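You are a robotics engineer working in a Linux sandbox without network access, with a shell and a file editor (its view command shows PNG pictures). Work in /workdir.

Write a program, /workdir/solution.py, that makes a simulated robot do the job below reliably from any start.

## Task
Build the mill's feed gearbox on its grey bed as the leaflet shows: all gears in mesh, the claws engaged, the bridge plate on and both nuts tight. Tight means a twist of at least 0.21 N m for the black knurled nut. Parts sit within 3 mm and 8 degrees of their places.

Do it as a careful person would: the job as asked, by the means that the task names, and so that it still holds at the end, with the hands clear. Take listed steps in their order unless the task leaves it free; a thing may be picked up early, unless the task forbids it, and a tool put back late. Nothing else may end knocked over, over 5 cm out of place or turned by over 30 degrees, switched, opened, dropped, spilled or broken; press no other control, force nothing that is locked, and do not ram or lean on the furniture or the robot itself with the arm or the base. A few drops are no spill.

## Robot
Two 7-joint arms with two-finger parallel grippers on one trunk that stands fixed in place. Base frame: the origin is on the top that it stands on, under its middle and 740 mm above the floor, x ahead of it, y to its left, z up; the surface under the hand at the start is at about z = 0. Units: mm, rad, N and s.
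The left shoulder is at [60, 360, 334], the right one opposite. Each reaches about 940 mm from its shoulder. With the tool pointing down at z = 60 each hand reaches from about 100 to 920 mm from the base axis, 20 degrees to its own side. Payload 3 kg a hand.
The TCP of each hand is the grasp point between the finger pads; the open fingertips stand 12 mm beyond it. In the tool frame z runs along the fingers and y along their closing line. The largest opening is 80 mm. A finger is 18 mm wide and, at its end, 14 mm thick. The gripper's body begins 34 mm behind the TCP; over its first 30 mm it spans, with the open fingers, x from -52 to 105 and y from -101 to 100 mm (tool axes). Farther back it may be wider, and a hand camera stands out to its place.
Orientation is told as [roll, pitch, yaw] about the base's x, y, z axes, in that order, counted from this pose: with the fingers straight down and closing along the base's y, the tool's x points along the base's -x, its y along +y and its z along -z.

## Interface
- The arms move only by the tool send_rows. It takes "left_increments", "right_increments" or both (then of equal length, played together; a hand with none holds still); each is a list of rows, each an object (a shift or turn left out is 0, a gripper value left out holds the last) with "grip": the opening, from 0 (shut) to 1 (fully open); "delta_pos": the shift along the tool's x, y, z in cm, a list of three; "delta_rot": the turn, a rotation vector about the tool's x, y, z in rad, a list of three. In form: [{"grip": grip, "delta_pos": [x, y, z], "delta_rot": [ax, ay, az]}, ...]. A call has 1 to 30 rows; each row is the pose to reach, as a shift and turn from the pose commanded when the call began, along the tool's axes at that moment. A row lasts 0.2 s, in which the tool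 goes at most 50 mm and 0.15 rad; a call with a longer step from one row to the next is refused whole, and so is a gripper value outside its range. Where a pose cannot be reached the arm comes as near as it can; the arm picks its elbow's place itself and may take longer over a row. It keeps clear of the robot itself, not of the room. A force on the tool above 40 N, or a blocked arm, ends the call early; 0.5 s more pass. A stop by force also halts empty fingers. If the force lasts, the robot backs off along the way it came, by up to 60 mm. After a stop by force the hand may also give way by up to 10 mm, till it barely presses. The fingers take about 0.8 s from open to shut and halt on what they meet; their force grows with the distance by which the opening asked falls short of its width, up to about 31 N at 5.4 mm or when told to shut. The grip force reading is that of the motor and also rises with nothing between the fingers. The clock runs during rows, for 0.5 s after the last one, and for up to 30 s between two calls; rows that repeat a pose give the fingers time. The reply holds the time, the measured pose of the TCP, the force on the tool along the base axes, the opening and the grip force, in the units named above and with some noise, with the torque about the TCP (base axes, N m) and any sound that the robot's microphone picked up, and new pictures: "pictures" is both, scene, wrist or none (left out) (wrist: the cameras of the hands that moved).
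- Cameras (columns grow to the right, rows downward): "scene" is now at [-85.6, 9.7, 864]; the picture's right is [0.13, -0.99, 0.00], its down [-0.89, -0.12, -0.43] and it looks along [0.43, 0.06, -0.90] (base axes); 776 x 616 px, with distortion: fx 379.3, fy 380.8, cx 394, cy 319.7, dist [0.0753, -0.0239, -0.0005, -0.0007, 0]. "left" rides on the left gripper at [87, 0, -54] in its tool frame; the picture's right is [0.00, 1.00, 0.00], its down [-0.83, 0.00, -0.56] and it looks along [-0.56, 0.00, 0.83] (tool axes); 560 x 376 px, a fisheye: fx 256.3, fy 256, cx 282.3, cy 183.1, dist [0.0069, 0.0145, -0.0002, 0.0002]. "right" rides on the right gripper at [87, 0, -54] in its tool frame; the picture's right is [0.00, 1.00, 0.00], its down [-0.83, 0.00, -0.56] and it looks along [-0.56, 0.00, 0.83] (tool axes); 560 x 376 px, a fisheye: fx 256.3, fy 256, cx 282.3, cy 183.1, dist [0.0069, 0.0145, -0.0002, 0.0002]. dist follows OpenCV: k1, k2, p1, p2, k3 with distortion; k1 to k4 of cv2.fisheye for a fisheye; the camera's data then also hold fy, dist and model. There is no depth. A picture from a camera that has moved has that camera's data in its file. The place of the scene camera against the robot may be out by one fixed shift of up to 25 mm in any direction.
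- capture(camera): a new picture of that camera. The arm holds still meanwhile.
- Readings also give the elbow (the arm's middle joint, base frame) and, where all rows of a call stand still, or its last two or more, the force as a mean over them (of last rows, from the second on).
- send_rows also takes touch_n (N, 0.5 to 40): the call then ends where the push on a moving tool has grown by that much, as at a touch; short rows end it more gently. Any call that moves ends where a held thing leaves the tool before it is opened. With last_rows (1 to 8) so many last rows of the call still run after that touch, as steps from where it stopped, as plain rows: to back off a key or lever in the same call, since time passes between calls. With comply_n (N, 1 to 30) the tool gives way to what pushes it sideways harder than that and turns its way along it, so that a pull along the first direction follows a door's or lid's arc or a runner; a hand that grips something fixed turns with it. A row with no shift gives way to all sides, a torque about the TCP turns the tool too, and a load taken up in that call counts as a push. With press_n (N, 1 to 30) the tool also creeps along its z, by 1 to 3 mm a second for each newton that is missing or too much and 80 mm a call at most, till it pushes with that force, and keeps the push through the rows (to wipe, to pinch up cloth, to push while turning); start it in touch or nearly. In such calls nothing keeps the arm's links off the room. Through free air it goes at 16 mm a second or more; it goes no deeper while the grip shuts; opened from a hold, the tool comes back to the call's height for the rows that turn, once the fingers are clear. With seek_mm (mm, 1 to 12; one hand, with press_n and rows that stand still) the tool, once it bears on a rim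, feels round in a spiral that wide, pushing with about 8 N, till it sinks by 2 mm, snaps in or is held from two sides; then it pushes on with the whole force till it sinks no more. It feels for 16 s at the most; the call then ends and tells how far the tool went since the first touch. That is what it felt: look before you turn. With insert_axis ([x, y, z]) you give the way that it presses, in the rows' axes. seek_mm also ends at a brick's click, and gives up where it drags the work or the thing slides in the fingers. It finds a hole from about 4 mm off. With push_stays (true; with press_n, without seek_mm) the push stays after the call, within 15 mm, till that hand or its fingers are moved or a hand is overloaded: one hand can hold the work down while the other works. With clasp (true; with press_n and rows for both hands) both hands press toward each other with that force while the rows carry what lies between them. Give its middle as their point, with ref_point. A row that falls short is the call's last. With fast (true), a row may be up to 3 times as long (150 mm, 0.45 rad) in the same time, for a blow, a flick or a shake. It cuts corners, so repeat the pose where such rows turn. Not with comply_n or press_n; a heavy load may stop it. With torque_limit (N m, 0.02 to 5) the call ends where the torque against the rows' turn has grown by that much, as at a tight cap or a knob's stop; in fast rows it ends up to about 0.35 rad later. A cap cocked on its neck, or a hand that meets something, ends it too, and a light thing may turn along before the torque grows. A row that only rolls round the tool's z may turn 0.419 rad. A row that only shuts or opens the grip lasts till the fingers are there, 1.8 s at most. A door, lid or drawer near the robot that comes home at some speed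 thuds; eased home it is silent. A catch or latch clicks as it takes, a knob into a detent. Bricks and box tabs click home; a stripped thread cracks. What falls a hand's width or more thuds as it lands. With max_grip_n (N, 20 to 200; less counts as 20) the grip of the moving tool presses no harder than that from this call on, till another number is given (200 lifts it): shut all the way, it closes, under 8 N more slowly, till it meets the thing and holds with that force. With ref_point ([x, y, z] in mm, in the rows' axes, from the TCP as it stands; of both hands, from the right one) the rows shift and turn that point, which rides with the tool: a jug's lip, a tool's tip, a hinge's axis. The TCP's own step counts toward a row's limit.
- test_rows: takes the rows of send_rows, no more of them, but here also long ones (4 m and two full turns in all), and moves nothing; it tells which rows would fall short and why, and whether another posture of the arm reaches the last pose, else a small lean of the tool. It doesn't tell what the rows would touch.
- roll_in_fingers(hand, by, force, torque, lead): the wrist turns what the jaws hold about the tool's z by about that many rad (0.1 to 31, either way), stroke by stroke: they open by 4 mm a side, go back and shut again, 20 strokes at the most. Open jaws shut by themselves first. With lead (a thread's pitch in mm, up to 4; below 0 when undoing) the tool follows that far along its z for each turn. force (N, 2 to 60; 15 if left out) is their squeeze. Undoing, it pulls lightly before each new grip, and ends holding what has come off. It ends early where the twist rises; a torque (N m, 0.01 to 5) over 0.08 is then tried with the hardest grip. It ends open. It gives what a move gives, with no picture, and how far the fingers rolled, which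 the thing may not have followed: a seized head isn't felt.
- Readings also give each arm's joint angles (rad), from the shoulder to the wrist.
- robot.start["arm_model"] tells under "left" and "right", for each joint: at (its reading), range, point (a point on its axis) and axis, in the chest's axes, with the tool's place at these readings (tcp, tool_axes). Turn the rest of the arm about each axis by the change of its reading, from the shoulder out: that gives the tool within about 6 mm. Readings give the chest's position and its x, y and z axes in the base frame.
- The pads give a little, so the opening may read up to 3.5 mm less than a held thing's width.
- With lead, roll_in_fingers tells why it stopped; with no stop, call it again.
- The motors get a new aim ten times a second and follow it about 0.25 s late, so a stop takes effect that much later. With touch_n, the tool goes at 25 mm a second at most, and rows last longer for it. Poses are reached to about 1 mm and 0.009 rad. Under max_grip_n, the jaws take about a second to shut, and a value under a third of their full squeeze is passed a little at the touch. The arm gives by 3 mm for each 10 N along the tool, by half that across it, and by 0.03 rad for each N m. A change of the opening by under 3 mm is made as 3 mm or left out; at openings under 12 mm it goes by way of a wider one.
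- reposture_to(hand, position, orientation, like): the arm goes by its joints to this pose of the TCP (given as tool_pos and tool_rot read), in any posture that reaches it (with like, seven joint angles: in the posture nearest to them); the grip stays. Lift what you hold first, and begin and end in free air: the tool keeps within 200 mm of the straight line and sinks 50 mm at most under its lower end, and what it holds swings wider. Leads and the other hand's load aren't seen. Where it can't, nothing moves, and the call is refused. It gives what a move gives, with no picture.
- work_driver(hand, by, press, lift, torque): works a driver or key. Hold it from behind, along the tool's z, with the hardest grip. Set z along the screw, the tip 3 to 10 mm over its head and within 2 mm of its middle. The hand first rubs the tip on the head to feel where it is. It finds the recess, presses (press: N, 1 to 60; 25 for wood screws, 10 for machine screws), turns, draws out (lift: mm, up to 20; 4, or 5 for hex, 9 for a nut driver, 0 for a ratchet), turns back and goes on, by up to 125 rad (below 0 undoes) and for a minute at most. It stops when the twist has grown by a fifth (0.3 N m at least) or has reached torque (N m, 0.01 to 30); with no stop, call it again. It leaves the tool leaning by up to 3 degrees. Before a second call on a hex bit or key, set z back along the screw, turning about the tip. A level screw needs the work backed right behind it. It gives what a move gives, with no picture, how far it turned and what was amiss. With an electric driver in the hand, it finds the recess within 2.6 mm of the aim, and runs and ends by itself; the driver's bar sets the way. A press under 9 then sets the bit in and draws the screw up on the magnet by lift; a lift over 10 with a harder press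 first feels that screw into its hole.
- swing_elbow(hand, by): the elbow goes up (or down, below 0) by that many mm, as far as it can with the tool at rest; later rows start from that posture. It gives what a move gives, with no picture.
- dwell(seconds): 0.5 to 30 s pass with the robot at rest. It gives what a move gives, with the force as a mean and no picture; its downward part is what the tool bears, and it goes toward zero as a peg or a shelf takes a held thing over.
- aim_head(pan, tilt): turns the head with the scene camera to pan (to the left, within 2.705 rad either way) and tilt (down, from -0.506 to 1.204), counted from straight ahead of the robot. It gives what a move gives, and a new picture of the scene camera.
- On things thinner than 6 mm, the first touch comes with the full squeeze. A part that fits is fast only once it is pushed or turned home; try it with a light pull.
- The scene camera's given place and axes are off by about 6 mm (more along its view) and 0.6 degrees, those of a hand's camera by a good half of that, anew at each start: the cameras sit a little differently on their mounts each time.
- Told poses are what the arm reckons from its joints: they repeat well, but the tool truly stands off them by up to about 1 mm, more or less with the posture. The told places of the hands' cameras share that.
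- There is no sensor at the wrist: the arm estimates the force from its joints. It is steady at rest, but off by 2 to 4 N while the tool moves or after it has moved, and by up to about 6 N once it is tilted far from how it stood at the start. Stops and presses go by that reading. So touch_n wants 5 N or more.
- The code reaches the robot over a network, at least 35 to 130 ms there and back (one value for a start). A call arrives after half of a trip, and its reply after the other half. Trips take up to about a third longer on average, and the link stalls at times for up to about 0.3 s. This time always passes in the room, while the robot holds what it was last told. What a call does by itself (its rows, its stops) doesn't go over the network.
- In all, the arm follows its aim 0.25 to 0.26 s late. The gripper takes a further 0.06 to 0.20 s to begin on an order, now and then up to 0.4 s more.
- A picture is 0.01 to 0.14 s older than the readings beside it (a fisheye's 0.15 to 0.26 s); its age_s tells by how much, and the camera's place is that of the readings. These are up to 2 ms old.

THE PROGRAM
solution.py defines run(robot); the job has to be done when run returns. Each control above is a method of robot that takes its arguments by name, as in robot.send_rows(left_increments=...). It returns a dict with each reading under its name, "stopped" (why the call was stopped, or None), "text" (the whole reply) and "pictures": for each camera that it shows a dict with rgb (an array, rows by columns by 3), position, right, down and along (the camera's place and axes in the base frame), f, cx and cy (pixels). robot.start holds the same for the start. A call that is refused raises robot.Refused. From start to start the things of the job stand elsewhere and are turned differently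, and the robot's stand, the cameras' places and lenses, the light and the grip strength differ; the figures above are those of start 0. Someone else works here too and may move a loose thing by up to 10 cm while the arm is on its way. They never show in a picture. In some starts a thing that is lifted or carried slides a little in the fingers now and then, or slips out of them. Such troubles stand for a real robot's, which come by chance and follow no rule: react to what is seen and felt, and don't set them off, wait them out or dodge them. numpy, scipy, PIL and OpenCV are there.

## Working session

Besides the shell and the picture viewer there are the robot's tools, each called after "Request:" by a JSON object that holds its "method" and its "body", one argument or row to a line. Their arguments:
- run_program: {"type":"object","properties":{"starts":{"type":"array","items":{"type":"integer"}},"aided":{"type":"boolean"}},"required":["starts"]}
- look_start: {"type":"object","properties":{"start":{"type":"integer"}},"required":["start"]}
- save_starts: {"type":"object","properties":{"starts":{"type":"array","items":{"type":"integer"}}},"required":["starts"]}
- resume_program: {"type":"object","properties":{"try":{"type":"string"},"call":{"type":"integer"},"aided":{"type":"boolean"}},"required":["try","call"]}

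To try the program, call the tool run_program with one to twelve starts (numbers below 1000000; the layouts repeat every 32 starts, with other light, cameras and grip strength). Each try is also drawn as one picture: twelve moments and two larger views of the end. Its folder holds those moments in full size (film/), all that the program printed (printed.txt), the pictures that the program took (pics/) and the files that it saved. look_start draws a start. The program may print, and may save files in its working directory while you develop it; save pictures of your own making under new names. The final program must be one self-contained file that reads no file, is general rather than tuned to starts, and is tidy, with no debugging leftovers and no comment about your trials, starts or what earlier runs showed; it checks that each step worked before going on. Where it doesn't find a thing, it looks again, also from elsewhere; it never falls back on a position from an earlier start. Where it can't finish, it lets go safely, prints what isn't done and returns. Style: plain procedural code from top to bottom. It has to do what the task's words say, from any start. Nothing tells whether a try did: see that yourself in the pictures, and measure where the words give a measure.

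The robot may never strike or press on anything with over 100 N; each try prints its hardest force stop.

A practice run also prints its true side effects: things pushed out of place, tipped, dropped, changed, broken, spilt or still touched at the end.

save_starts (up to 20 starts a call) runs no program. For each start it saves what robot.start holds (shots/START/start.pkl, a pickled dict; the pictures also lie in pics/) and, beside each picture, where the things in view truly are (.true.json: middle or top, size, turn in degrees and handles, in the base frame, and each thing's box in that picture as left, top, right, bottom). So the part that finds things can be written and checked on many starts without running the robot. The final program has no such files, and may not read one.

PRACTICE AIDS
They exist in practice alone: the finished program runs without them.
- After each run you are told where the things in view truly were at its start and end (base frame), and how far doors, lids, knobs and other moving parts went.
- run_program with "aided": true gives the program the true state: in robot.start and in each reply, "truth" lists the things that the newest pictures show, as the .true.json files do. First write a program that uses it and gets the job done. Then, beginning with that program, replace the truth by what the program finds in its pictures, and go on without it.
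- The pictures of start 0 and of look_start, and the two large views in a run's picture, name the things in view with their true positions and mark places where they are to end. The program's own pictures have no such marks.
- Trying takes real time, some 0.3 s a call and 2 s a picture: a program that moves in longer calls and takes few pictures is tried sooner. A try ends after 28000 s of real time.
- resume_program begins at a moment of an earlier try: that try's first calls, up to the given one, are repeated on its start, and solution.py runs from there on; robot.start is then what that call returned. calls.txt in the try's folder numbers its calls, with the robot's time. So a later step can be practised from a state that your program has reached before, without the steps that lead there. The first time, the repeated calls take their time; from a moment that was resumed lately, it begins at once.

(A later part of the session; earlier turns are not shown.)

View /workdir/runs/074_start229/film.png

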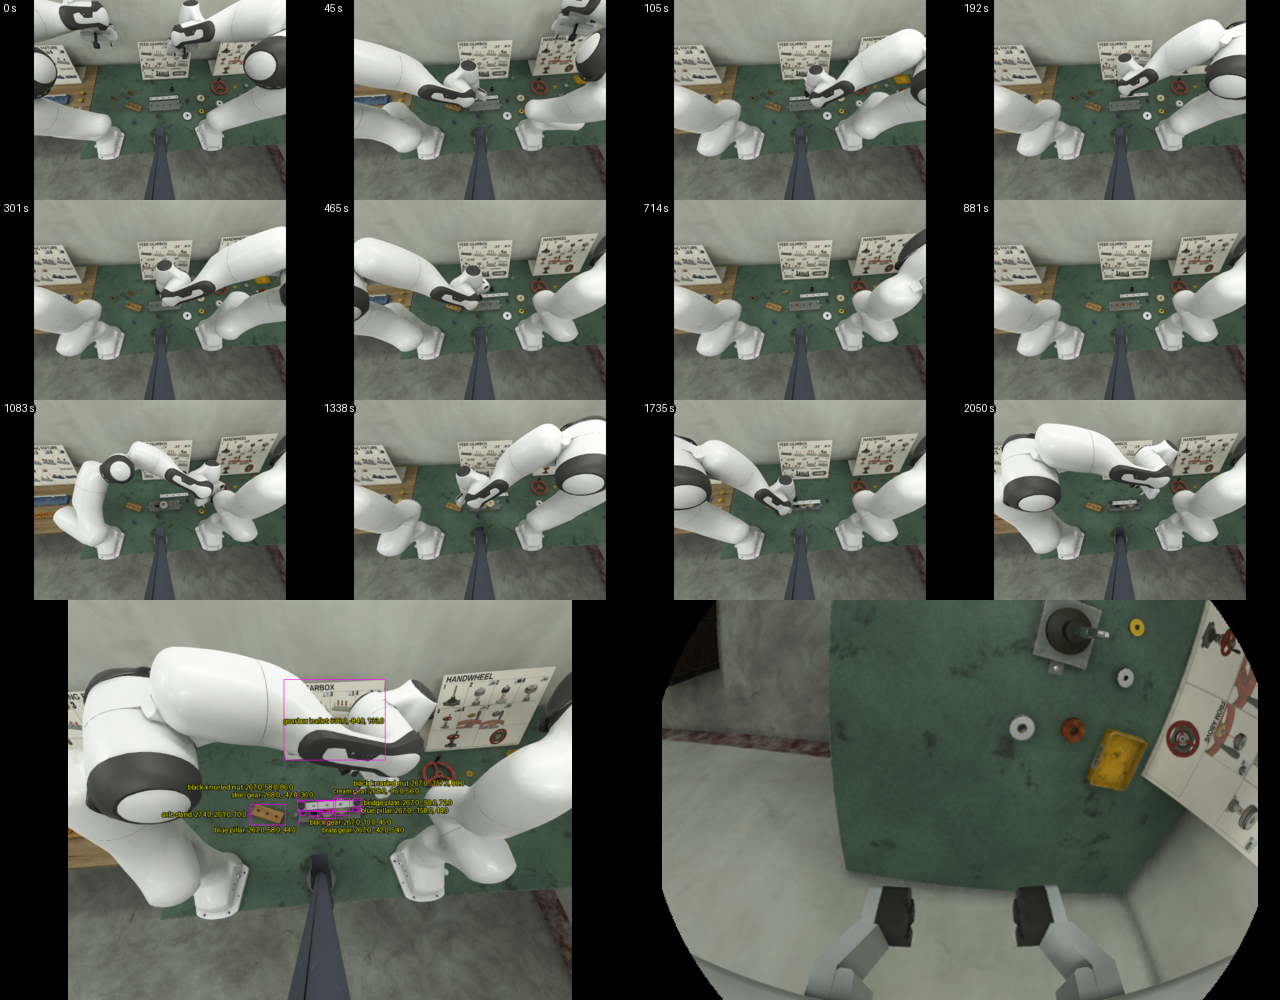

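```bash
cd /workdir && sed -n 700,1130p solution.py
```

```text
                if contrast > .12 and sample(view['open'], project(view, place + 8 * RING)).min() > .99:
                    sightings.append((view, along, project(view, place)))
        if len(sightings) < 9:
            return False
        values = least_squares(misses, values, loss='soft_l1', x_scale='jac', args=(sightings,)).x
    errors = np.abs(misses(values, sightings)[:-6]) * .3
    return np.median(errors) < .5


def orient_bed(hand, views):
    """The studs stand at unequal distances from the middle axle; they tell which end of the bed is which."""
    evidence = [sum(fit_edges([view], dict(kind='stud', place=on_bed(hand, way * along, BED_TOP), yaw=0., lean=0.), LEVEL, 1.)[1]
                    for view in views for along in STUD_PLACES) for way in (1, -1)]
    if evidence[1] > evidence[0]:
        S['bed'][hand] = S['bed'][hand] + (0., 0., np.pi)


def calibrate(hand):
    """Looks at the bed's holes from places along it, with the hand turned all ways. Tells whether the fit is good."""
    views = []
    for shift in (0., .35):
        for twist, along, z in ((-1.8, -70, 145), (-1.1, 70, 215), (-.4, 70, 145), (.3, -70, 215),
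                                (1., -70, 145), (1.7, 70, 145), (2.4, 0, 215), (3., 0, 145)):
            line = on_bed(hand, along) - shoulder(hand)
            pos, axes = around_shoulder(hand, SIDE[hand] * bearing(line), np.clip(np.hypot(*line[:2]), 340, 740), z)
            if travel(hand, pos, turn(UP, SIDE[hand] * (twist + shift)) @ axes):
                views.append(look(hand))
        if fit_mount(hand, views):
            orient_bed(hand, views)
            S['views'] += views[1::2]
            return True
    return False


def survey():
    """Finds the bed, calibrates the arms that reach it, and takes pictures of all the bench around it."""
    find_bed()
    for hand in HANDS[::-1]:
        if apart(on_bed(hand, 0.), shoulder(hand)) < 800 and calibrate(hand):
            S['hands'].append(hand)
            S['views'] += look_round(hand, FAR_SPOTS)
    if not S['hands']:
        raise Stuck("the bed's holes could not be measured")
    S['views'] = [view for view in S['views'] if view['hand'] in S['hands']]


# ---------------------------------------------------------------- what stands where

def best_spot(views, kind, grid, others, near=None):
    """The likeliest place on the grid for a loose thing of that kind, clear of the others, as (score, place, yaw)."""
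    if is_flat(kind):
        scores, yaws = long_scores(views, kind, grid, np.arange(0, np.pi, .05))
    else:
        scores, yaws = round_scores(views, kind, grid), np.zeros(grid.shape[:2])
    for other in others:
        scores[footprint(other, grid, 7.)] = -1
    scores[np.abs(grid[..., 1] - on_bed(S['hands'][0], 0.)[1]) > KIT_REACH] -= .3
    if near is not None:
        scores[np.linalg.norm(grid - near, axis=2) > 9] = -1
    score, place, index = peaks(scores, grid, 1)[0]
    return score, place, yaws[index]


def take_stock():
    """Lists the bed and the kit's parts, the most distinct kinds first. For one that hardly shows it looks again from elsewhere."""
    hand = S['hands'][0]
    for kind in ('bed', 'lugs'):
        add_thing(kind, on_bed(hand, BED_MIDDLE), S['bed'][hand][2], loose=False)
    for along in STUD_PLACES:
        add_thing('stud', on_bed(hand, along, BED_TOP), loose=False)
    grid = floor_grid((290, S['bed'][hand][1]), 290, KIT_REACH + 60, 2.)
    for kind in ('stand', 'plate', 'cream gear', 'steel gear', 'brass gear', 'bush', 'bush', 'bush',
                 'pillar', 'pillar', 'spacer', 'black gear', 'nut', 'nut'):
        if best_spot(S['views'], kind, grid, S['things'])[0] < .22:
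            S['views'] += look_over_bench(.25)
        score, place, yaw = best_spot(S['views'], kind, grid, S['things'])
        add_thing(kind, place, yaw)
        if kind == 'stand':
            for along in STAND_PLACES:
                add_thing('axle', at_height(place + along * heading(yaw), STAND_FLOOR))
    S['stock'] = [dict(thing) for thing in S['things']]


def map_clutter():
    """Whatever else hides the mat from all sides is in the way, and so is the wall. Leaflets lean away from their foot."""
    cell, levels = 8., np.array([3., 15., 28., 42., 56., 70., 90., 115., 145., 180., 220.])
    bed = on_bed(S['hands'][0], 0.)
    grid = floor_grid((480, bed[1]), 256, KIT_REACH + 200, cell)
    points = grid + levels[:, None, None, None] * UP
    solid = np.ones(points.shape[:-1], bool)
    for view in S['views']:
        mat = cv2.erode(np.float32(likeness(view, 'mat') > .2) * view['open'], np.ones((3, 3)))
        solid &= sample(mat, project(view, points)) < .5
    solid[5:] = np.logical_and.accumulate(solid[5:])
    for thing in S['things']:
        solid[:, footprint(thing, grid, 22.)] = False
    for hand in HANDS:
        solid[3:, np.linalg.norm(grid - at_height(shoulder(hand), 0), axis=2) < 260] = False
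    height = (solid * (1.15 * levels + 6)[:, None, None]).max(0)
    beyond_mat = (grid[..., 0] <= 480) & (np.convolve(solid[0].all(0), np.ones(11), 'same') > 0)
    height[beyond_mat] = np.minimum(height[beyond_mat], 60.)
    for row in np.flatnonzero(grid[:, 0, 0] > 480):
        height[row] = np.minimum(height[row], height[row - 1] + 1.45 * cell + 4 * (height[row - 1] == 0))
    height = np.maximum(height, cv2.dilate(height * (height > 60), np.ones((1, 5))))
    layers = [grid[height > z] + np.minimum(height[height > z], z + 20)[:, None] * UP for z in np.arange(0., 270., 20.)]
    wall = [(bed[0] + WALL_DISTANCE, y, z) for y in np.arange(-1000., 1000., 25.) for z in np.arange(0., 600., 25.)]
    S['clutter'] = np.vstack(layers + [wall])


# ---------------------------------------------------------------- keeping clear

def robot_body(hand, margin):
    """Points on the mast, the arms' bases and the other arm's shoulder."""
    mast = at_height(S['chest'], 0.)
    pieces = [(mast, 55., 0., 15.), (mast, 37., 15., 140.), (mast + MAST, 37., 140., 450.),
              (shoulder(OTHER[hand]), 100., 240., 420.)]
    pieces += [(shoulder(arm), *piece) for arm in HANDS for piece in ((88., 0., 140.), (62., 140., 240.))]
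    return np.vstack([at_height(centre, 0.) + column(radius + margin, *ends) for centre, radius, *ends in pieces])


def obstacles(hand, skip, steps=()):
    """Points on all that stands about, but for one thing, and on the parts of these steps as they will sit."""
    seated = [dict(kind=kind, place=on_bed(hand, along, seat), yaw=S['bed'][hand][2], lean=0.) for kind, along, seat in steps]
    return np.vstack([S['clutter'], robot_body(hand, 18. if steps else 0.)] + [cloud(thing) for thing in others_than(skip) + seated])


def gaps(points, pos, axes, width, reach=19.):
    """How far each piece of the hand is from the nearest of these points, as far as they are within reach of the hand."""
    inner = min(width, 80.) / 2
    pieces = np.array([
        [(-9, inner, -10), (9, inner + 14, 12)],        # finger tips
        [(-11, inner, -34), (11, inner + 28, -10)],     # finger roots
        [(-20, 0, -100), (31, 102, -34)],               # body
        [(-31, 0, -100), (31, 50, -52)],                # palm
        [(-53, 0, -100), (-20, 18, -42)],               # plug
        [(31, 0, -100), (106, 18, -42)],                # camera
    ], np.float32)
    local = np.float32((points - pos) @ axes)
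    local = local[(np.abs(local + (0, 0, 120)) < np.add((106, 106, 132), reach)).all(1), None]
    local[..., 1] = np.abs(local[..., 1])
    x, y, z = local.transpose(2, 0, 1)
    wrist = np.maximum(np.hypot(x, y) - np.clip(-z / 2 - 3, 47, 64), z + 100)
    return np.hstack([np.maximum(pieces[:, 0] - local, local - pieces[:, 1]).max(2), wrist]).min(0, initial=99.)


def sees_past_mast(place, pos, axes):
    """Whether the bracket on the mast leaves the hand's camera a free line to that place."""
    line = np.linspace(place, pos + axes @ MOUNT[0], 12)[3:] - S['chest']
    return not (np.abs(line[:, :2]) < BRACKET).all(1).any()


def above(pos, axes, z, slant):
    """The point at that height on the line that rises from a pose, with that slant toward the camera's side."""
    return pos + (z - pos[2]) * (UP + slant * heading(yaw_of(axes)))


def ways_to(hand, points, place, foot, width, tilt, yaws, slant=0.):
    """The poses, as (cost, position, axes), in which the hand can come down among these points till a foot
    (given in the tool's axes) is at that place; the roomiest and easiest first. Where there are few, finer turns are tried."""
    points = points[np.linalg.norm(points[:, :2] - place[:2], axis=1) < 330]
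    ways, finer = [], []
    for yaw in yaws:
        axes = tool_axes(yaw, tilt)
        pos = place - axes @ foot
        over = above(pos, axes, APPROACH_HEIGHT, slant)
        low = sees_past_mast(place, pos, axes) and posture(hand, pos, axes)
        high = low and posture(hand, over, axes)
        if high:
            room = np.minimum(gaps(points, pos, axes, width), gaps(points, over, axes, 80.))
            for z in pos[2] + np.array([15., 35., 60.] if slant else []):
                room = np.minimum(room, gaps(points, above(pos, axes, z, slant), axes, width))
            if room.min() > 0:
                ways.append((10 * np.exp(-room / 4).sum() + max(low[1], high[1]) + 4 * abs(tilt), pos, axes))
            if room.min() > -6 and yaws is ALL_YAWS:
                finer += [yaw + change for change in (-.1, -.05, .05, .1)]
    if finer and len(ways) < 6:
        ways += ways_to(hand, points, place, foot, width, tilt, finer, slant)
    return sorted(ways, key=lambda way: way[0])


# ---------------------------------------------------------------- getting about

def in_the_open(hand, pos, axes):
    """The pose above and ahead of this one that is far enough from the robot's body for a move by the joints."""
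    x = pos[0]
    for centre, radius in ((shoulder(OTHER[hand]), 295.), (S['chest'], 240.), (shoulder(hand), 310.)):
        if abs(pos[1] - centre[1]) < radius:
            x = max(x, centre[0] + np.sqrt(radius ** 2 - (pos[1] - centre[1]) ** 2))
    spot = np.array([x, pos[1], max(pos[2], TRAVEL_HEIGHT)])
    return spot, turn(UP, bearing(spot - shoulder(hand)) - bearing(pos - shoulder(hand))) @ axes


def way_is_clear(hand, joints):
    """Whether the hand and its load pass all tall things when the arm goes evenly to these joint angles.
    What is not part of the kit gets a wider berth."""
    held = S['held'] if S['held'] and S['held']['hand'] == hand else dict(thing=None, points=np.zeros((1, 3)))
    path = [tool_pose(hand, between) for between in np.linspace(S['reading'][hand + '_joint angles'], joints, 25)]
    kit = np.vstack([np.zeros((1, 3))] + [cloud(thing) for thing in others_than(held['thing'])])
    for points, berth in ((kit, 13.), (S['clutter'], 45.)):
        points = points[points[:, 2] > 40]
        tree = KDTree(points)
        room = [min(gaps(points, pos, axes, 80., berth).min(), tree.query(pos + held['points'] @ axes.T, distance_upper_bound=berth)[0].min(), berth)
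                for pos, axes in path]
        if min(room) < min(room[0], room[-1]) - 1 - berth / 15:
            return False
    return True


def withdraw(hand):
    rise(hand)
    pos, axes = S['aim'][hand]
    spot, spot_axes = in_the_open(hand, pos, axes)
    if np.linalg.norm(spot - pos) > 1:
        move(hand, spot, spot_axes)


def swing(hand, pos, axes):
    """Takes a hand from wherever it is to a pose in the open. Where it needs room it goes by way of high points
    near the shoulder, if need be in its easiest attitude, and then by way of higher ones."""
    withdraw(hand)
    start, start_axes = S['aim'][hand]
    for z in (280., 400.):
        for point, kept_axes in ((start, start_axes), (start, None), (pos, None), (pos, axes)):
            if jump(hand, pos, axes):
                return True
            spot, easy_axes = around_shoulder(hand, SIDE[hand] * bearing(point - shoulder(hand)), 420., z)
            if not jump(hand, in_the_open(hand, spot, easy_axes)[0], easy_axes if kept_axes is None else kept_axes):
                rise(hand, z)
    return jump(hand, pos, axes)


def make_way_for(hand):
    if S['working'] != hand:
        roomy = hand == 'right' or (S['bed'] and S['bed'][hand][1] < 150)
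        swing(OTHER[hand], *around_shoulder(OTHER[hand], -1.4 if roomy else -.4, 500., 380.))
        S['working'] = hand


def travel(hand, pos, axes, *beyond):
    """Brings a hand to a pose over the bench from which it can go straight on to the poses beyond,
    with the other arm out of the way. Tells whether it got there."""
    spot, spot_axes = in_the_open(hand, pos, axes)
    if posture(hand, spot, spot_axes) is None:
        return False
    make_way_for(hand)
    if not swing(hand, spot, spot_axes):
        return False
    if np.allclose(spot, pos) and not beyond:
        return True
    return can_reach(hand, (pos, axes), *beyond) and move(hand, pos, axes)


def come_over(hand, ways, slant=0.):
    """Brings the hand over its goal in the first of these ways that the robot can go down in. Tells whether it did."""
    tried = []
    for _, pos, axes in ways:
        make_way_for(hand)
        if len(tried) < 4 and all(abs(wrap(yaw_of(axes) - yaw)) > .12 for yaw in tried) and has_posture(hand, pos, axes):
            tried.append(yaw_of(axes))
            if travel(hand, above(pos, axes, APPROACH_HEIGHT, slant), axes, (pos, axes)):
                return True
    return False


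# ---------------------------------------------------------------- keeping track of the parts

def shift_thing(thing, place, yaw):
    spin = wrap(yaw - thing['yaw'], np.pi)
    if thing['kind'] == 'stand':
        for axle in S['things']:
            if axle['kind'] == 'axle' and axle['loose'] and axle['place'][2] == STAND_FLOOR:
                axle.update(place=place + turn(UP, spin) @ (axle['place'] - thing['place']), failed=set())
    thing.update(place=place, yaw=thing['yaw'] + spin, failed=set())


def follow_moves(view):
    """Takes note of loose things near the hand that no longer stand where they stood."""
    for thing in S['things']:
        if not thing['loose'] or thing['lean'] or thing['place'][2] > 0 or apart(thing['place'], camera_place(view)[0]) > 270:
            continue
        others, grid = [other for other in others_than(thing) if other['kind'] != 'axle'], floor_grid(thing['place'], 130, 130, 2.)
        here = best_spot([view], thing['kind'], grid, others, thing['place'])
        if here[0] < .25 and all(shows(view, thing['place'] + z * UP, 15.) for z in (10., height_of(thing['kind']))):
            score, place, yaw = best_spot([view], thing['kind'], grid, others)
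            if score > max(.33, 2 * here[0]):
                shift_thing(thing, place, yaw)


def posed(thing, middle, yaw, lean):
    """A copy of a round thing in that attitude, resting on the level of that point with its middle over it."""
    copy = dict(thing, place=np.zeros(3), yaw=yaw, lean=lean)
    rest = THINGS[thing['kind']]['lying'][0] if is_lying(copy) else height_of(thing['kind']) if lean else 0.
    return dict(copy, place=middle + at_height(-middle_of(copy), rest))


def silhouette(view, thing):
    mask = np.zeros(view['open'].shape, np.float32)
    pieces = [cloud(thing)] if is_flat(thing['kind']) else [
        thing['place'] + np.vstack([radius * RING + z * UP for z in ends]) @ axes_of(thing).T for radius, *ends in shell(thing['kind'])]
    for points in pieces:
        cv2.fillConvexPoly(mask, cv2.convexHull(np.int32(project(view, points) * 4)), 1, shift=2)
    return mask


def evidence_of(view, thing):
    """How much each pixel looks like this part, and whether it counts: flat things are a background, others hide it."""
    coloured = np.minimum(2 * likeness(view, THINGS[thing['kind']]['colour']), 1)
    evidence, weight = np.maximum(coloured, .6 - 1.2 * likeness(view, 'mat')), view['open'].copy()
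    for other in others_than(thing):
        covered = cv2.dilate(silhouette(view, other), np.ones((5, 5))) > 0
        if is_flat(other['kind']):
            evidence[covered] = (coloured * (1 - likeness(view, THINGS[other['kind']]['colour'])))[covered]
        else:
            weight[covered] = 0
    return evidence, weight


def shape_scores(view, evidence, weight, thing, shifts):
    """How well the pixels that look like a part fill its silhouette, and no more, with the part shifted by each of these."""
    inside = silhouette(view, thing)
    wider = cv2.dilate(inside, np.ones((9, 9)))
    x, y, width, height = cv2.boundingRect(np.uint8(wider))
    if min(width, height) < 10:
        return np.zeros(len(shifts))
    middle = project(view, middle_of(thing)[None])
    corners = project(view, middle_of(thing) + shifts) - middle + (x, y)
    means = []
    for mask in (inside, wider - inside):
        mask = mask[y:y + height, x:x + width]
        total, seen = (sample(cv2.matchTemplate(image, mask, cv2.TM_CCORR), corners) for image in (evidence * weight, weight))
        means.append(total / np.maximum(seen, .5 * mask.sum() + 1))
    return means[0] - means[1]


def fit_attitude(view, thing, reach=6.):
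    """Fits a round thing's place, and its yaw if it lies, to its edges. Returns the fitted copy and its score."""
    place, score = fit_edges([view], thing, LEVEL, reach)
    best = dict(thing, place=place)
    for step in (.12, .04) if is_lying(thing) else ():
        middle = middle_of(best)
        for yaw in best['yaw'] + step * np.array([-2, -1, 1, 2]):
            trial = dict(best, yaw=yaw)
            trial['place'] = trial['place'] + middle - middle_of(trial)
            place, trial_score = fit_edges([view], trial, LEVEL, 1.)
            if trial_score > score:
                best, score = dict(trial, place=place), trial_score
    return best, score


def floor_under(points):
    return np.max([(thing['place'][2] + height_of(thing['kind'])) * footprint(thing, points, 0.)
                   for thing in S['things'] if is_flat(thing['kind'])], 0)


def identify(views, thing, near, reach):
    """How a round part lies within reach of this point, as a score and a fitted copy."""
    shape, around = THINGS[thing['kind']], floor_grid((0, 0), reach, reach, 2.).reshape(-1, 3)
    groups = [[(0., 0.)], [(yaw, np.pi / 2 - shape['lying'][1]) for yaw in ALL_YAWS[6:18]]]
    if not shape.get('reversible'):
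        groups += [[(0., np.pi)], [(yaw + np.pi, lean) for yaw, lean in groups[1]]]
    seen, fits = [(view, *evidence_of(view, thing)) for view in views], []
    floors = floor_under(near + around)
    for floor in np.unique(floors):
        shifts = around[floors == floor]
        for group in groups:
            trials = []
            for yaw, lean in group:
                trial = posed(thing, at_height(near, floor), yaw, lean)
                scores = np.mean([shape_scores(*sight, trial, shifts) for sight in seen], 0)
                trials.append((scores.max(), dict(trial, place=trial['place'] + shifts[scores.argmax()])))
            filled, trial = max(trials, key=lambda entry: entry[0])
            fitted = [fit_attitude(view, trial) for view in views]
            spread = np.ptp([middle_of(fit) for fit, _ in fitted], axis=0).max()
            edges = [(score - .3) * len(outline(fit, camera_place(view)[0])[0]) / 120 for view, (fit, score) in zip(views, fitted)]
            fits.append((filled + np.mean(edges) - .015 * spread - .035 * trial['lean'], fitted[-1][0]))
    return max(fits, key=lambda entry: entry[0])


def straight_edges(view, centre):
    """For each straight edge near a point, the ray to its middle and the normal of the plane in which the camera sees it."""
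    eye, axes = camera_place(view)
    colours = sample(view['colours'], project(view, centre + floor_grid((0, 0), 90, 90, .5) @ axes.T))
    edges = []
    for channel in cv2.split(np.uint8(np.clip(110 + colours * (110, 330, 330), 0, 255))):
        lines = cv2.createLineSegmentDetector(quant=1.).detect(channel)[0]
        for ends in [] if lines is None else lines.reshape(-1, 2, 2):
            rays = centre - eye + (ends[:, ::-1] / 2 - 90) @ axes[:, :2].T
            if apart(*ends) > 30:
                edges.append((rays.mean(0), unit(np.cross(*rays))))
    return edges


def axle_lines(views, near):
    """Every line, as a point and a direction, on which an axle near this point would show one of the edges in both views."""
    (eye, _), (other_eye, _) = map(camera_place, views)
    edges, other_edges = (straight_edges(view, near + 35 * UP) for view in views)
    lines = []
    for ray, normal in edges:
        for _, other_normal in other_edges:
            line = np.cross(normal, other_normal)
            point = eye + ray * ((other_eye - eye) @ other_normal) / (ray @ other_normal)
            if np.linalg.norm(line) > .25 and abs(unit(line)[2]) > .17 and apart(point, near) < 70 and -10 < point[2] < 105:
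                lines += [(point + np.linalg.solve([normal, other_normal, line], (side, other_side, 0.)), unit(line * line[2]))
                          for side in (-5., 5.) for other_side in (-5., 5.)]
    return lines


def find_axle_in_stand(views, axle, near):
    """Fits an axle that stands or leans in the stand's hole nearest to this point. Returns a score and a fitted copy."""
    stand = next(thing for thing in S['things'] if thing['kind'] == 'stand')
    holes = [at_height(stand['place'] + along * heading(stand['yaw']), STAND_FLOOR) for along in STAND_PLACES]
    hole, fits = min(holes, key=lambda hole: apart(hole, near)), [(0., axle)]
    if apart(hole, near) > 30 or any(np.linalg.norm(other['place'] - hole) < 10 for other in others_than(axle) if other['kind'] == 'axle'):
        return fits[0]
    for lean, yaw in [(0., 0.)] + [(lean, yaw) for lean in np.linspace(.07, STAND_PLAY, 4) for yaw in ALL_YAWS]:
        trial = dict(axle, place=hole, yaw=yaw, lean=lean)
        trial['place'], score = fit_edges(views, dict(trial, kind='axle in its hole'), LEVEL, 3.)
        top = 2 * middle_of(trial) - trial['place']
        if all(sample(view['colours'], project(view, top[None]))[0, 0] > 0 for view in views):
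            fits.append((score + .04 * (not lean), trial))
    return max(fits, key=lambda fit: fit[0])


def find_raised_axle(views, axle, near):
    """An axle that stands or leans mirrors the mat, so it is known by its edges alone. Returns a score and a fitted copy."""
    lines = axle_lines(views, near) if len(views) == 2 else []
    if not lines:
        return 0., axle
    points, directions = np.array(lines)[:, None].transpose(2, 0, 1, 3)
    points, sides = points + np.arange(-72., 73., 2.)[:, None] * directions, []
    for view in views:
```

```bash
cd /workdir && sed -n 1130,1520p solution.py
```

```text
    for view in views:
        across, free = unit(np.cross(directions, points - camera_place(view)[0])), dict(view, open=evidence_of(view, axle)[1])
        for side in (across, -across):
            strength = np.cumsum(edge_strength(free, project(view, points + 4.4 * side), project(view, points + 5.6 * side)), 1)
            sides.append((strength[:, 36:] - strength[:, :-36]) / 36)
    feet = points[:, :-36] - directions
    scores = np.sqrt(np.min(sides, 0) * np.mean(sides, 0)) * (np.abs(feet[..., 2] - 15) < 17)
    fits = []
    for index in np.argsort(-scores.max(1))[:6]:
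        line = directions[index, 0]
        trial = dict(axle, place=feet[index, scores[index].argmax()], yaw=bearing(line), lean=np.arccos(line[2]))
        trials = [(trial, [line], 8.)]
        if trial['lean'] < .17:
            middle = middle_of(trial)
            trials = [(dict(axle, place=at_height(middle, floor), lean=0.), LEVEL, 3.) for floor in (floor_under(middle), STAND_FLOOR)]
        for trial, *search in trials:
            place, score = fit_edges(views, trial, *search)
            fits.append((scores[index].max() + score - (.33 if trial['lean'] else .19), dict(trial, place=place)))
    return max(fits, key=lambda fit: fit[0])


def likely_places(views, thing):
    """Places that now look like a part of that kind and did not at first, the likeliest first."""
    kind, home = thing['kind'], at_height(thing['place'], 0.)
    grid = floor_grid((270, S['bed'][S['working']][1]), 420, KIT_REACH + 340, 3.)
    size = max(min(max(shell(kind))[0], 14.), 6.)
    total, weight = np.zeros((2,) + grid.shape[:2], np.float32)
    for view in views:
        evidence, counts = evidence_of(view, thing)
        pixels = project(view, grid + size * UP)
        share = sample(counts, pixels) * np.float32(400 / np.maximum(np.linalg.norm(grid - camera_place(view)[0], axis=2), 300)) ** 6
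        total += share * sample(evidence, pixels)
        weight += share
    radius = np.linalg.norm(floor_grid((0, 0), 51, 51, 3.), axis=2)
    now = total / (weight + .05)
    scores = mean_over(now, radius < size) - mean_over(now, (radius > 36) & (radius < 51))
    before = cv2.dilate(1 - np.minimum(2 * mosaic(S['views'], 'mat', grid, 4.), 1), np.ones((3, 3)))
    for first in S['stock']:
        before[footprint(first, grid, 10 + height_of(first['kind']) / 2)] = 0
    scores -= .7 * mean_over(before, radius < size) + np.linalg.norm(grid - home, axis=2) / 2500
    return [place for score, place, _ in peaks(scores, grid, 3, 45.) if score > .12]


def look_closely(place):
    """Up to two close pictures of a place from different sides."""
    views = []
    for hand in sorted(S['hands'], key=lambda hand: abs(apart(place, shoulder(hand)) - 480) - 100 * (hand == S['working'])):
        points = obstacles(hand, None)
        for tilt in (0., .35, .7):
            ways = ways_to(hand, points, place, tool_axes(0., tilt).T @ (-50 * np.sin(tilt), 0., -105.), 90., tilt, ALL_YAWS)
            for _ in range(2):
                ways = [way for way in ways if all(abs(wrap(yaw_of(way[2]) - yaw_of(view['axes']))) > 1. for view in views)]
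                if come_over(hand, ways):
                    move(hand, at_height(S['aim'][hand][0], 105.), width=80., rest=2)
                    views.append(look(hand))
                if len(views) == 2:
                    return views
    return views


def look_about(point):
    hand, views = S['working'], []
    line = point - shoulder(hand)
    for inward in (0., -.35, .35):
        if travel(hand, *around_shoulder(hand, SIDE[hand] * bearing(line) + inward, np.clip(np.hypot(*line[:2]) + 40, 380, 600), 260., .4)):
            views.append(look(hand))
    return views


def find_plate(views, plate):
    score, place, yaw = best_spot(views, 'plate', floor_grid(plate['place'], 260, 260, 2.), others_than(plate))
    if score > .4:
        plate.update(place=place, yaw=yaw, failed=set())
    return score > .4


def examine(views, thing, near, least_score):
    """How a part is placed near this point, as a fitted copy, or None where it does not show clearly enough."""
    fits = [identify(views, thing, near, 46.)]
    if apart(middle_of(fits[0][1]), near) > 25:
        fits = [identify(views, thing, at_height(middle_of(fits[0][1]), 0.), 20.)]
    if thing['kind'] == 'axle':
        fits += [find_axle_in_stand(views, thing, near), find_raised_axle(views, thing, near)]
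    clear = [(fit_edges(views, found, LEVEL, 2.)[1] - .15 * (rank == 2), found) for rank, (score, found) in enumerate(fits) if score > least_score]
    return max(clear, key=lambda fit: fit[0], default=(0., None))[1]


def find_again(thing):
    """Looks for a part that is not as it was: at its last place, close by and all over the bench,
    and then once more for a fainter likeness."""
    rise(S['working'])
    set_opening(S['working'], 80.)
    for stage, least_score in [(stage, least_score) for least_score in (.55, .32) for stage in range(3)]:
        views = [] if stage == 0 else look_about(thing['place']) if stage == 1 else look_over_bench()
        if thing['kind'] == 'plate':
            if views and find_plate(views, thing):
                return
            continue
        for place in likely_places(views, thing) if views else [at_height(middle_of(thing), 0.)]:
            close = look_closely(place)
            found = close and examine(close, thing, place, least_score)
            if found:
                thing.update(found, failed=set())
                return
    raise Stuck('the %s was not found again' % thing['kind'])


def measure(view, thing):
    """Measures a part's place closely, unless it sits on a pin. Tells whether it is there."""
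    if thing['kind'] == 'plate':
        return fit_plate(view, thing)
    if is_on_pin(thing):
        return True
    found, score = fit_attitude(view, thing, 11. if thing['lean'] else 6.)
    if score < .4 or (thing['place'][2] == 0 and identify([view], thing, thing['place'], 14.)[1]['lean']):
        return False
    thing.update(found)
    return True


# ---------------------------------------------------------------- picking up

def make_grip(width, tilt, foot, later, spin=0., askew=0., risk=0.):
    """A grip tells the part's width, the hand's tilt, where the part's foot is in the tool's axes, the hand's tilt and
    the part's lean when it is put down again, how far the part's yaw is ahead of the hand's once the fingers are shut,
    by how much the fingers turn the part as they shut, a cost for how unsure it is, and the span that the open fingers must clear."""
    return dict(width=width, tilt=tilt, foot=foot, later=later, spin=spin, askew=askew, risk=risk + 10 * abs(askew),
                span=width / np.cos(askew) + 18 * np.tan(abs(askew)))


def least_height(tilt):
    """The height of the TCP at which the finger tips, the plug or the camera come close to what the part rests on."""
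    sin, cos = np.sin(tilt), np.cos(tilt)
    return max(1.5 + 9 * abs(sin) + 12 * cos, 5 + 52 * sin - 44 * cos, 5 - 106 * sin - 42 * cos)


def standing_grips(thing, tilt):
    """Tilted fingers reach as far down as straight ones. A tall part can also be taken by its very top,
    one that is hard to reach by the fingers' foremost corners, and the plate anywhere near its middle."""
    kind, sin, cos = thing['kind'], abs(np.sin(tilt)), np.cos(tilt)
    holds = [(width, height, 0., 0., 0.) for width, height, steepest in THINGS[kind]['grips'] if abs(tilt) <= steepest]
    width, height, _ = THINGS[kind]['grips'][0]
    if height_of(kind) > 40 and abs(tilt) < .4:
        holds.append((width, height_of(kind) + 3, 0., 0., 12.))
    if height_of(kind) > 40 and tilt > .75:
        holds.append((width, height - 4, -7., 0., 7.))
    if kind in SMALL_PARTS and -.5 < tilt < 0:
        holds.append((width, height - 4, 10., 0., 7.))
    if kind == 'plate' and holds:
        holds = [(width, height, ahead, spin, .08 * abs(ahead)) for ahead in np.arange(-60., 61., 20.) for spin in (0., np.pi)]
    return [make_grip(width, tilt, tool_axes(0., tilt).T @ (ahead - max(12 * sin - 9 * cos, 0), 0.,
                                                            -max(height + 9 * sin + 12 * cos - 12, least_height(tilt))),
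                      (tilt, 0.), spin, risk=risk)
            for width, height, ahead, spin, risk in holds]


def lying_grips(thing, tilt):
    """A part that lies or leans is taken by its sides or its ends, if need be askew. Where the hand can tilt far enough,
    as with its camera dipped toward the part's top, it stands the part up; else it lays it flat elsewhere."""
    shape, lean, length = THINGS[thing['kind']], thing['lean'], height_of(thing['kind'])
    girth, height, _ = max(shape['grips'])
    height, flat = min(height, length - 4), np.pi / 2 - shape['lying'][1]
    sides = [(girth, length, along, way) for along in {height, max(height - 25, length / 2)} for way in (0., np.pi)]
    ends = [(length, girth, length / 2, way) for way in (-np.pi / 2, np.pi / 2) if lean == flat]
    holds = [(width, along, spin, askew, tilt, flat) for width, across, along, spin in sides + ends
             for askew in (0., .3, -.3, .6, -.6) if abs(askew) < .6 * np.arctan2(across, width) and (lean > 1 or not askew)]
    holds += [(girth, height, spin, 0., hand_tilt, 0.) for hand_tilt in (tilt, *(() if tilt else DIPS)) for spin in (0., np.pi)]
    grips = []
    for width, along, spin, askew, hand_tilt, later_lean in holds:
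        line, yaw = axes_of(thing)[:, 2], thing['yaw'] - spin + askew
        axes, later_tilt = tool_axes(yaw, hand_tilt), hand_tilt + np.cos(spin) * (later_lean - lean)
        lift = max(least_height(hand_tilt) - shape['lying'][0] - along * line[2], max(shell(thing['kind']))[0] - 28, 0)
        back = abs(np.sin(spin)) * (12 * np.sin(hand_tilt) + 9 * np.cos(hand_tilt) - 8)
        foot = axes.T @ -(along * line + lift * UP + back * heading(yaw))
        if lift < 11 + 2 * abs(hand_tilt) and -.45 < later_tilt < 1.4 and min(foot[2], foot[2] + length * line @ axes[:, 2]) > -30:
            grips.append(make_grip(width, hand_tilt, foot, (later_tilt, later_lean), spin, askew, .08 * abs(foot[0])))
    return grips


def leaning_grips(thing, tilt):
    """An axle that leans, as in its hole, is also taken from other sides: the fingers set it straight
    as far as it leans toward one of them."""
    grips = lying_grips(thing, tilt) if thing['lean'] > STAND_PLAY else []
    for spin in ALL_YAWS[::2]:
        kept, lost = thing['lean'] * np.cos(spin), thing['lean'] * abs(np.sin(spin))
        grips += [dict(grip, tilt=tilt, spin=spin, span=grip['span'] + 2 * lost * height_of('axle'), risk=grip['risk'] + 20 * lost)
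                  for grip in standing_grips(thing, tilt - kept)[:1] if lost < .36]
    return grips


def upturned_grips(thing, tilt):
    """A steeply tilted hand can tip a part that is upside down onto its side; else it can only put it elsewhere."""
    radius, bottom, top = max(shell(thing['kind']))
    height = height_of(thing['kind'])
    foot = (-max(12 * np.sin(tilt) - 9 * np.cos(tilt), 0), 0., height - max(height - (bottom + top) / 2 + 3, least_height(tilt)))
    later = (max(tilt - np.pi / 2, -.4 - radius / 130), np.pi / 2) if tilt > .8 else (tilt, np.pi)
    return [make_grip(2 * radius - .5, tilt, tool_axes(0., tilt).T @ foot, later)]


def grips_for(thing, tilt):
    """All grips in that tilt, with a name, the fingers' opening, and how far aslant and aside the hand comes down.
    Where it cannot choose its yaw, the fingers may come down barely opened. For a part that stands on the mat a tilted hand
    may come down aslant, and one finger may rake a small part to the hand's middle."""
    lean = thing['lean']
    maker = standing_grips if not lean else leaning_grips if lean < .8 else lying_grips if is_lying(thing) else upturned_grips
    entries = [(FINGER_ROOM, 0., 0.)]
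    if has_direction(thing):
        entries.append((NARROW_ROOM, 0., 0.))
    elif thing['place'][2] == 0:
        slants = (0., .45 * np.sign(tilt)) if abs(tilt - .1) > .5 else (0.,)
        asides = (0., -22., 22.) if thing['kind'] in SMALL_PARTS else (0.,)
        entries = [(50. if aside else FINGER_ROOM, slant, aside) for slant in slants for aside in asides]
    return [dict(grip, opening=grip['span'] + room, slant=slant, aside=aside,
                 risk=grip['risk'] + 6 * (room < FINGER_ROOM) + 8 * bool(slant) + 14 * bool(aside),
                 name=(grip['tilt'], grip['spin'], grip['askew'], grip['width'] + room, round(grip['foot'][0]), slant, aside))
            for grip in maker(thing, tilt) for room, slant, aside in entries]


def has_direction(thing):
    return thing['kind'] == 'plate' or is_lying(thing)


def ways_to_part(hand, points, thing, grip):
    yaws = [thing['yaw'] - grip['spin'] + grip['askew']] if has_direction(thing) else ALL_YAWS
    return ways_to(hand, points, thing['place'], grip['foot'] + (0., grip['aside'], 0.), grip['opening'], grip['tilt'], yaws, grip['slant'])


def ways_to_seat(hand, points, step, grip):
    (kind, along, seat), (tilt, lean) = step, grip['later']
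    if lean or (abs(tilt) > .4 and kind == 'nut') or (step, hand, tilt) in S['unreached']:
        return []
    yaws = [S['bed'][hand][2] - grip['spin']] if kind == 'plate' else ALL_YAWS
    return ways_to(hand, points, on_bed(hand, along, seat), grip['foot'], grip['width'] + RELEASE_ROOM, tilt, yaws)


def best_plan(step, parts, after=()):
    """The easiest way to get one of these parts for a step, now or after other steps,
    as (cost, part, hand, grip, whether it can go straight to its seat)."""
    choices = [(hand, thing, obstacles(hand, thing, after)) for hand in S['hands'] for thing in parts]
    plans = []
    for tilt in TILTS:
        for hand, thing, points in choices:
            for grip in grips_for(thing, tilt):
                at_part = [] if (hand, grip['name']) in thing['failed'] else ways_to_part(hand, points, thing, grip)
                if at_part:
                    at_seat = ways_to_seat(hand, points, step, grip)
                    cost = at_part[0][0] + grip['risk'] + sum(5 + 10 * (name[1] == grip['spin']) for _, name in thing['failed'])
                    cost += min(at_seat[0][0], DETOUR_COST) / 2 if at_seat else DETOUR_COST * (1 + grip['later'][1])
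                    plans.append((cost, thing, hand, grip, bool(at_seat)))
        if plans and min(plan[0] for plan in plans) < .5 * DETOUR_COST + 14 * abs(tilt):
            break
    return min(plans, key=lambda plan: plan[0], default=None)


def rule_out(thing, hand, grip):
    thing['failed'].add((hand, grip['name']))


def aim_at(thing, hand, grip):
    """Goes to a part, measures it and brings the hand right over it. Returns the TCP's place in that grip,
    or None where the way is barred or the part is not as was thought."""
    planned = dict(thing)
    if not come_over(hand, ways_to_part(hand, obstacles(hand, thing), thing, grip), grip['slant']):
        rule_out(thing, hand, grip)
        return None
    set_opening(hand, grip['opening'] or 40.)
    follow_moves(look(hand))
    if apart(thing['place'], planned['place']) > 12:
        return None
    z = min(top_of(thing) + (100 if thing['kind'] == 'plate' else 45), APPROACH_HEIGHT)
    move(hand, above(*S['aim'][hand], z, grip['slant']))
    if S['reading']['stopped']:
        rule_out(thing, hand, grip)
        return None
    if not measure(look(hand), thing):
        failed = thing['failed'] | {(hand, grip['name'])}
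        find_again(thing)
        if apart(thing['place'], planned['place']) < 12:
            thing['failed'] = failed
        return None
    if abs(wrap(thing['yaw'] - planned['yaw'])) > .3:
        return None
    axes = turn(UP, thing['yaw'] - planned['yaw']) @ S['aim'][hand][1]
    grasp = thing['place'] - axes @ (grip['foot'] + (0., grip['aside'], 0.))
    move(hand, above(grasp, axes, z, grip['slant']), axes)
    return grasp


def close_on(hand, grasp, top, grip):
    """Lowers the open fingers round a part, a little to one side where they touch something, and shuts them."""
    axes = S['aim'][hand][1]
    for shift in (0., .9, -.9, 1.8, -1.8):
        goal = grasp + shift * axes[:, 1]
        move(hand, above(goal, axes, max(top + 17, BED_TOP + 16, grasp[2] + 4), grip['slant']))
        if S['reading']['stopped']:
            break
        arrived = move(hand, goal, step=3., touch_n=8) or pose(hand)[0][2] < grasp[2] + 2
        if arrived:
            set_opening(hand, 0.)
            return grip['width'] - 5 < opening(hand) < grip['width'] + 2.5
        if not S['reading']['stopped']:
            break
        move(hand, at_height(pose(hand)[0], pose(hand)[0][2] + 4))
    return False


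def pick(thing, hand, grip):
    """Takes a part. Tells whether the hand holds it."""
    grasp = aim_at(thing, hand, grip)
    if grasp is None:
        return False
    gripped = close_on(hand, grasp, top_of(thing), grip)
    pos, axes = pose(hand)
    missed = opening(hand) < 3
    if gripped:
        foot = axes.T @ (thing['place'] - pos)
        foot[1] = 0. if grip['askew'] else grip['foot'][1]
        S['held'] = dict(grip, thing=thing, hand=hand, width=opening(hand), foot=foot, points=(cloud(thing)[::7] - pos) @ axes)
    else:
        rule_out(thing, hand, grip)
        set_opening(hand, grip['opening'])
    move(hand, above(*S['aim'][hand], APPROACH_HEIGHT, grip['slant']))
    if missed:
        find_again(thing)
    return gripped


# ---------------------------------------------------------------- dragging

def foot_under_tips(kind, tilt, offset=0.):
    """Where a part's foot is in the tool's axes when the finger tips rest on its top, that far from its middle."""
    return (-9 * np.sign(tilt), 0., 12.) - tool_axes(0., tilt).T @ (offset, 0., height_of(kind))


def dragging_grips(thing, tilt):
    """The shut finger tips rest on the top of a wide part, at its middle or near its hub's rim."""
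    kind = thing['kind']
    holds = ([(0., spin) for spin in ALL_YAWS[::6]] if kind == 'plate' else
             [(offset, 0.) for offset in {0., np.sign(tilt) * (THINGS[kind]['body'][-1][0] - 4)}])
    return [dict(make_grip(0., tilt, foot_under_tips(kind, tilt, offset), None, spin), opening=0., slant=0., aside=0., name=('drag', spin, tilt, offset))
            for offset, spin in holds]


def best_drag(step, thing, hand, points, pos, axes):
    """The shift, free for the part and for the hand in that pose, after which the part is easiest to take, or None."""
    home, edge = thing['place'], cloud(thing)[::5, :2]
    tree, shifts = KDTree(np.vstack([cloud(other) for other in others_than(thing)] + [S['clutter']])[:, :2]), []
    for direction in RING[::3]:
        for distance in np.arange(5., 61., 5.):
            shift = distance * direction
            if tree.query(edge + shift[:2])[0].min() < 4 or gaps(points, pos + shift, axes, 0.).min() <= 0 or not posture(hand, pos + shift, axes):
                break
            if distance in (15, 30, 60):
                thing['place'] = home + shift
                plan = best_plan(step, [thing])
                shifts += [(plan[0] + distance / 10, shift)] if plan else []
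    thing['place'] = home
    return min(shifts, key=lambda entry: entry[0], default=(0., None))[1]


def drag(step, thing):
    """Slides a wide, low part that no grip fits to a place where one does. Tells whether there was a way to try."""
    if thing['lean'] or thing['kind'] not in ('plate', 'steel gear', 'brass gear', 'cream gear'):
        return False
    for tilt, hand in [(tilt, hand) for tilt in TILTS for hand in S['hands']]:
        points = obstacles(hand, thing)
        for grip in dragging_grips(thing, tilt):
            ways = [] if (hand, grip['name']) in thing['failed'] else ways_to_part(hand, points, thing, grip)
            if not ways or best_drag(step, thing, hand, points, *ways[0][1:]) is None:
                continue
            spot = aim_at(thing, hand, grip)
            shift = None if spot is None else best_drag(step, thing, hand, points, spot, S['aim'][hand][1])
            if shift is not None:
                set_opening(hand, 0.)
                move(hand, spot + 15 * UP)
                move(hand, spot - 4 * UP, step=1., touch_n=6)
                move(hand, rest=3, press_n=DRAG_PRESS, insert_axis=downward(hand))
                move(hand, pose(hand)[0] + shift, step=3., press_n=DRAG_PRESS, insert_axis=downward(hand))
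                thing['place'] = thing['place'] + at_height(pose(hand)[0] - spot, 0.)
                find_again(thing)
            elif spot is not None:
                rule_out(thing, hand, grip)
            return True
    return False


# ---------------------------------------------------------------- putting down

def let_go(hand):
    width, S['held'] = S['held']['width'], None
    set_opening(hand, width + RELEASE_ROOM)
```

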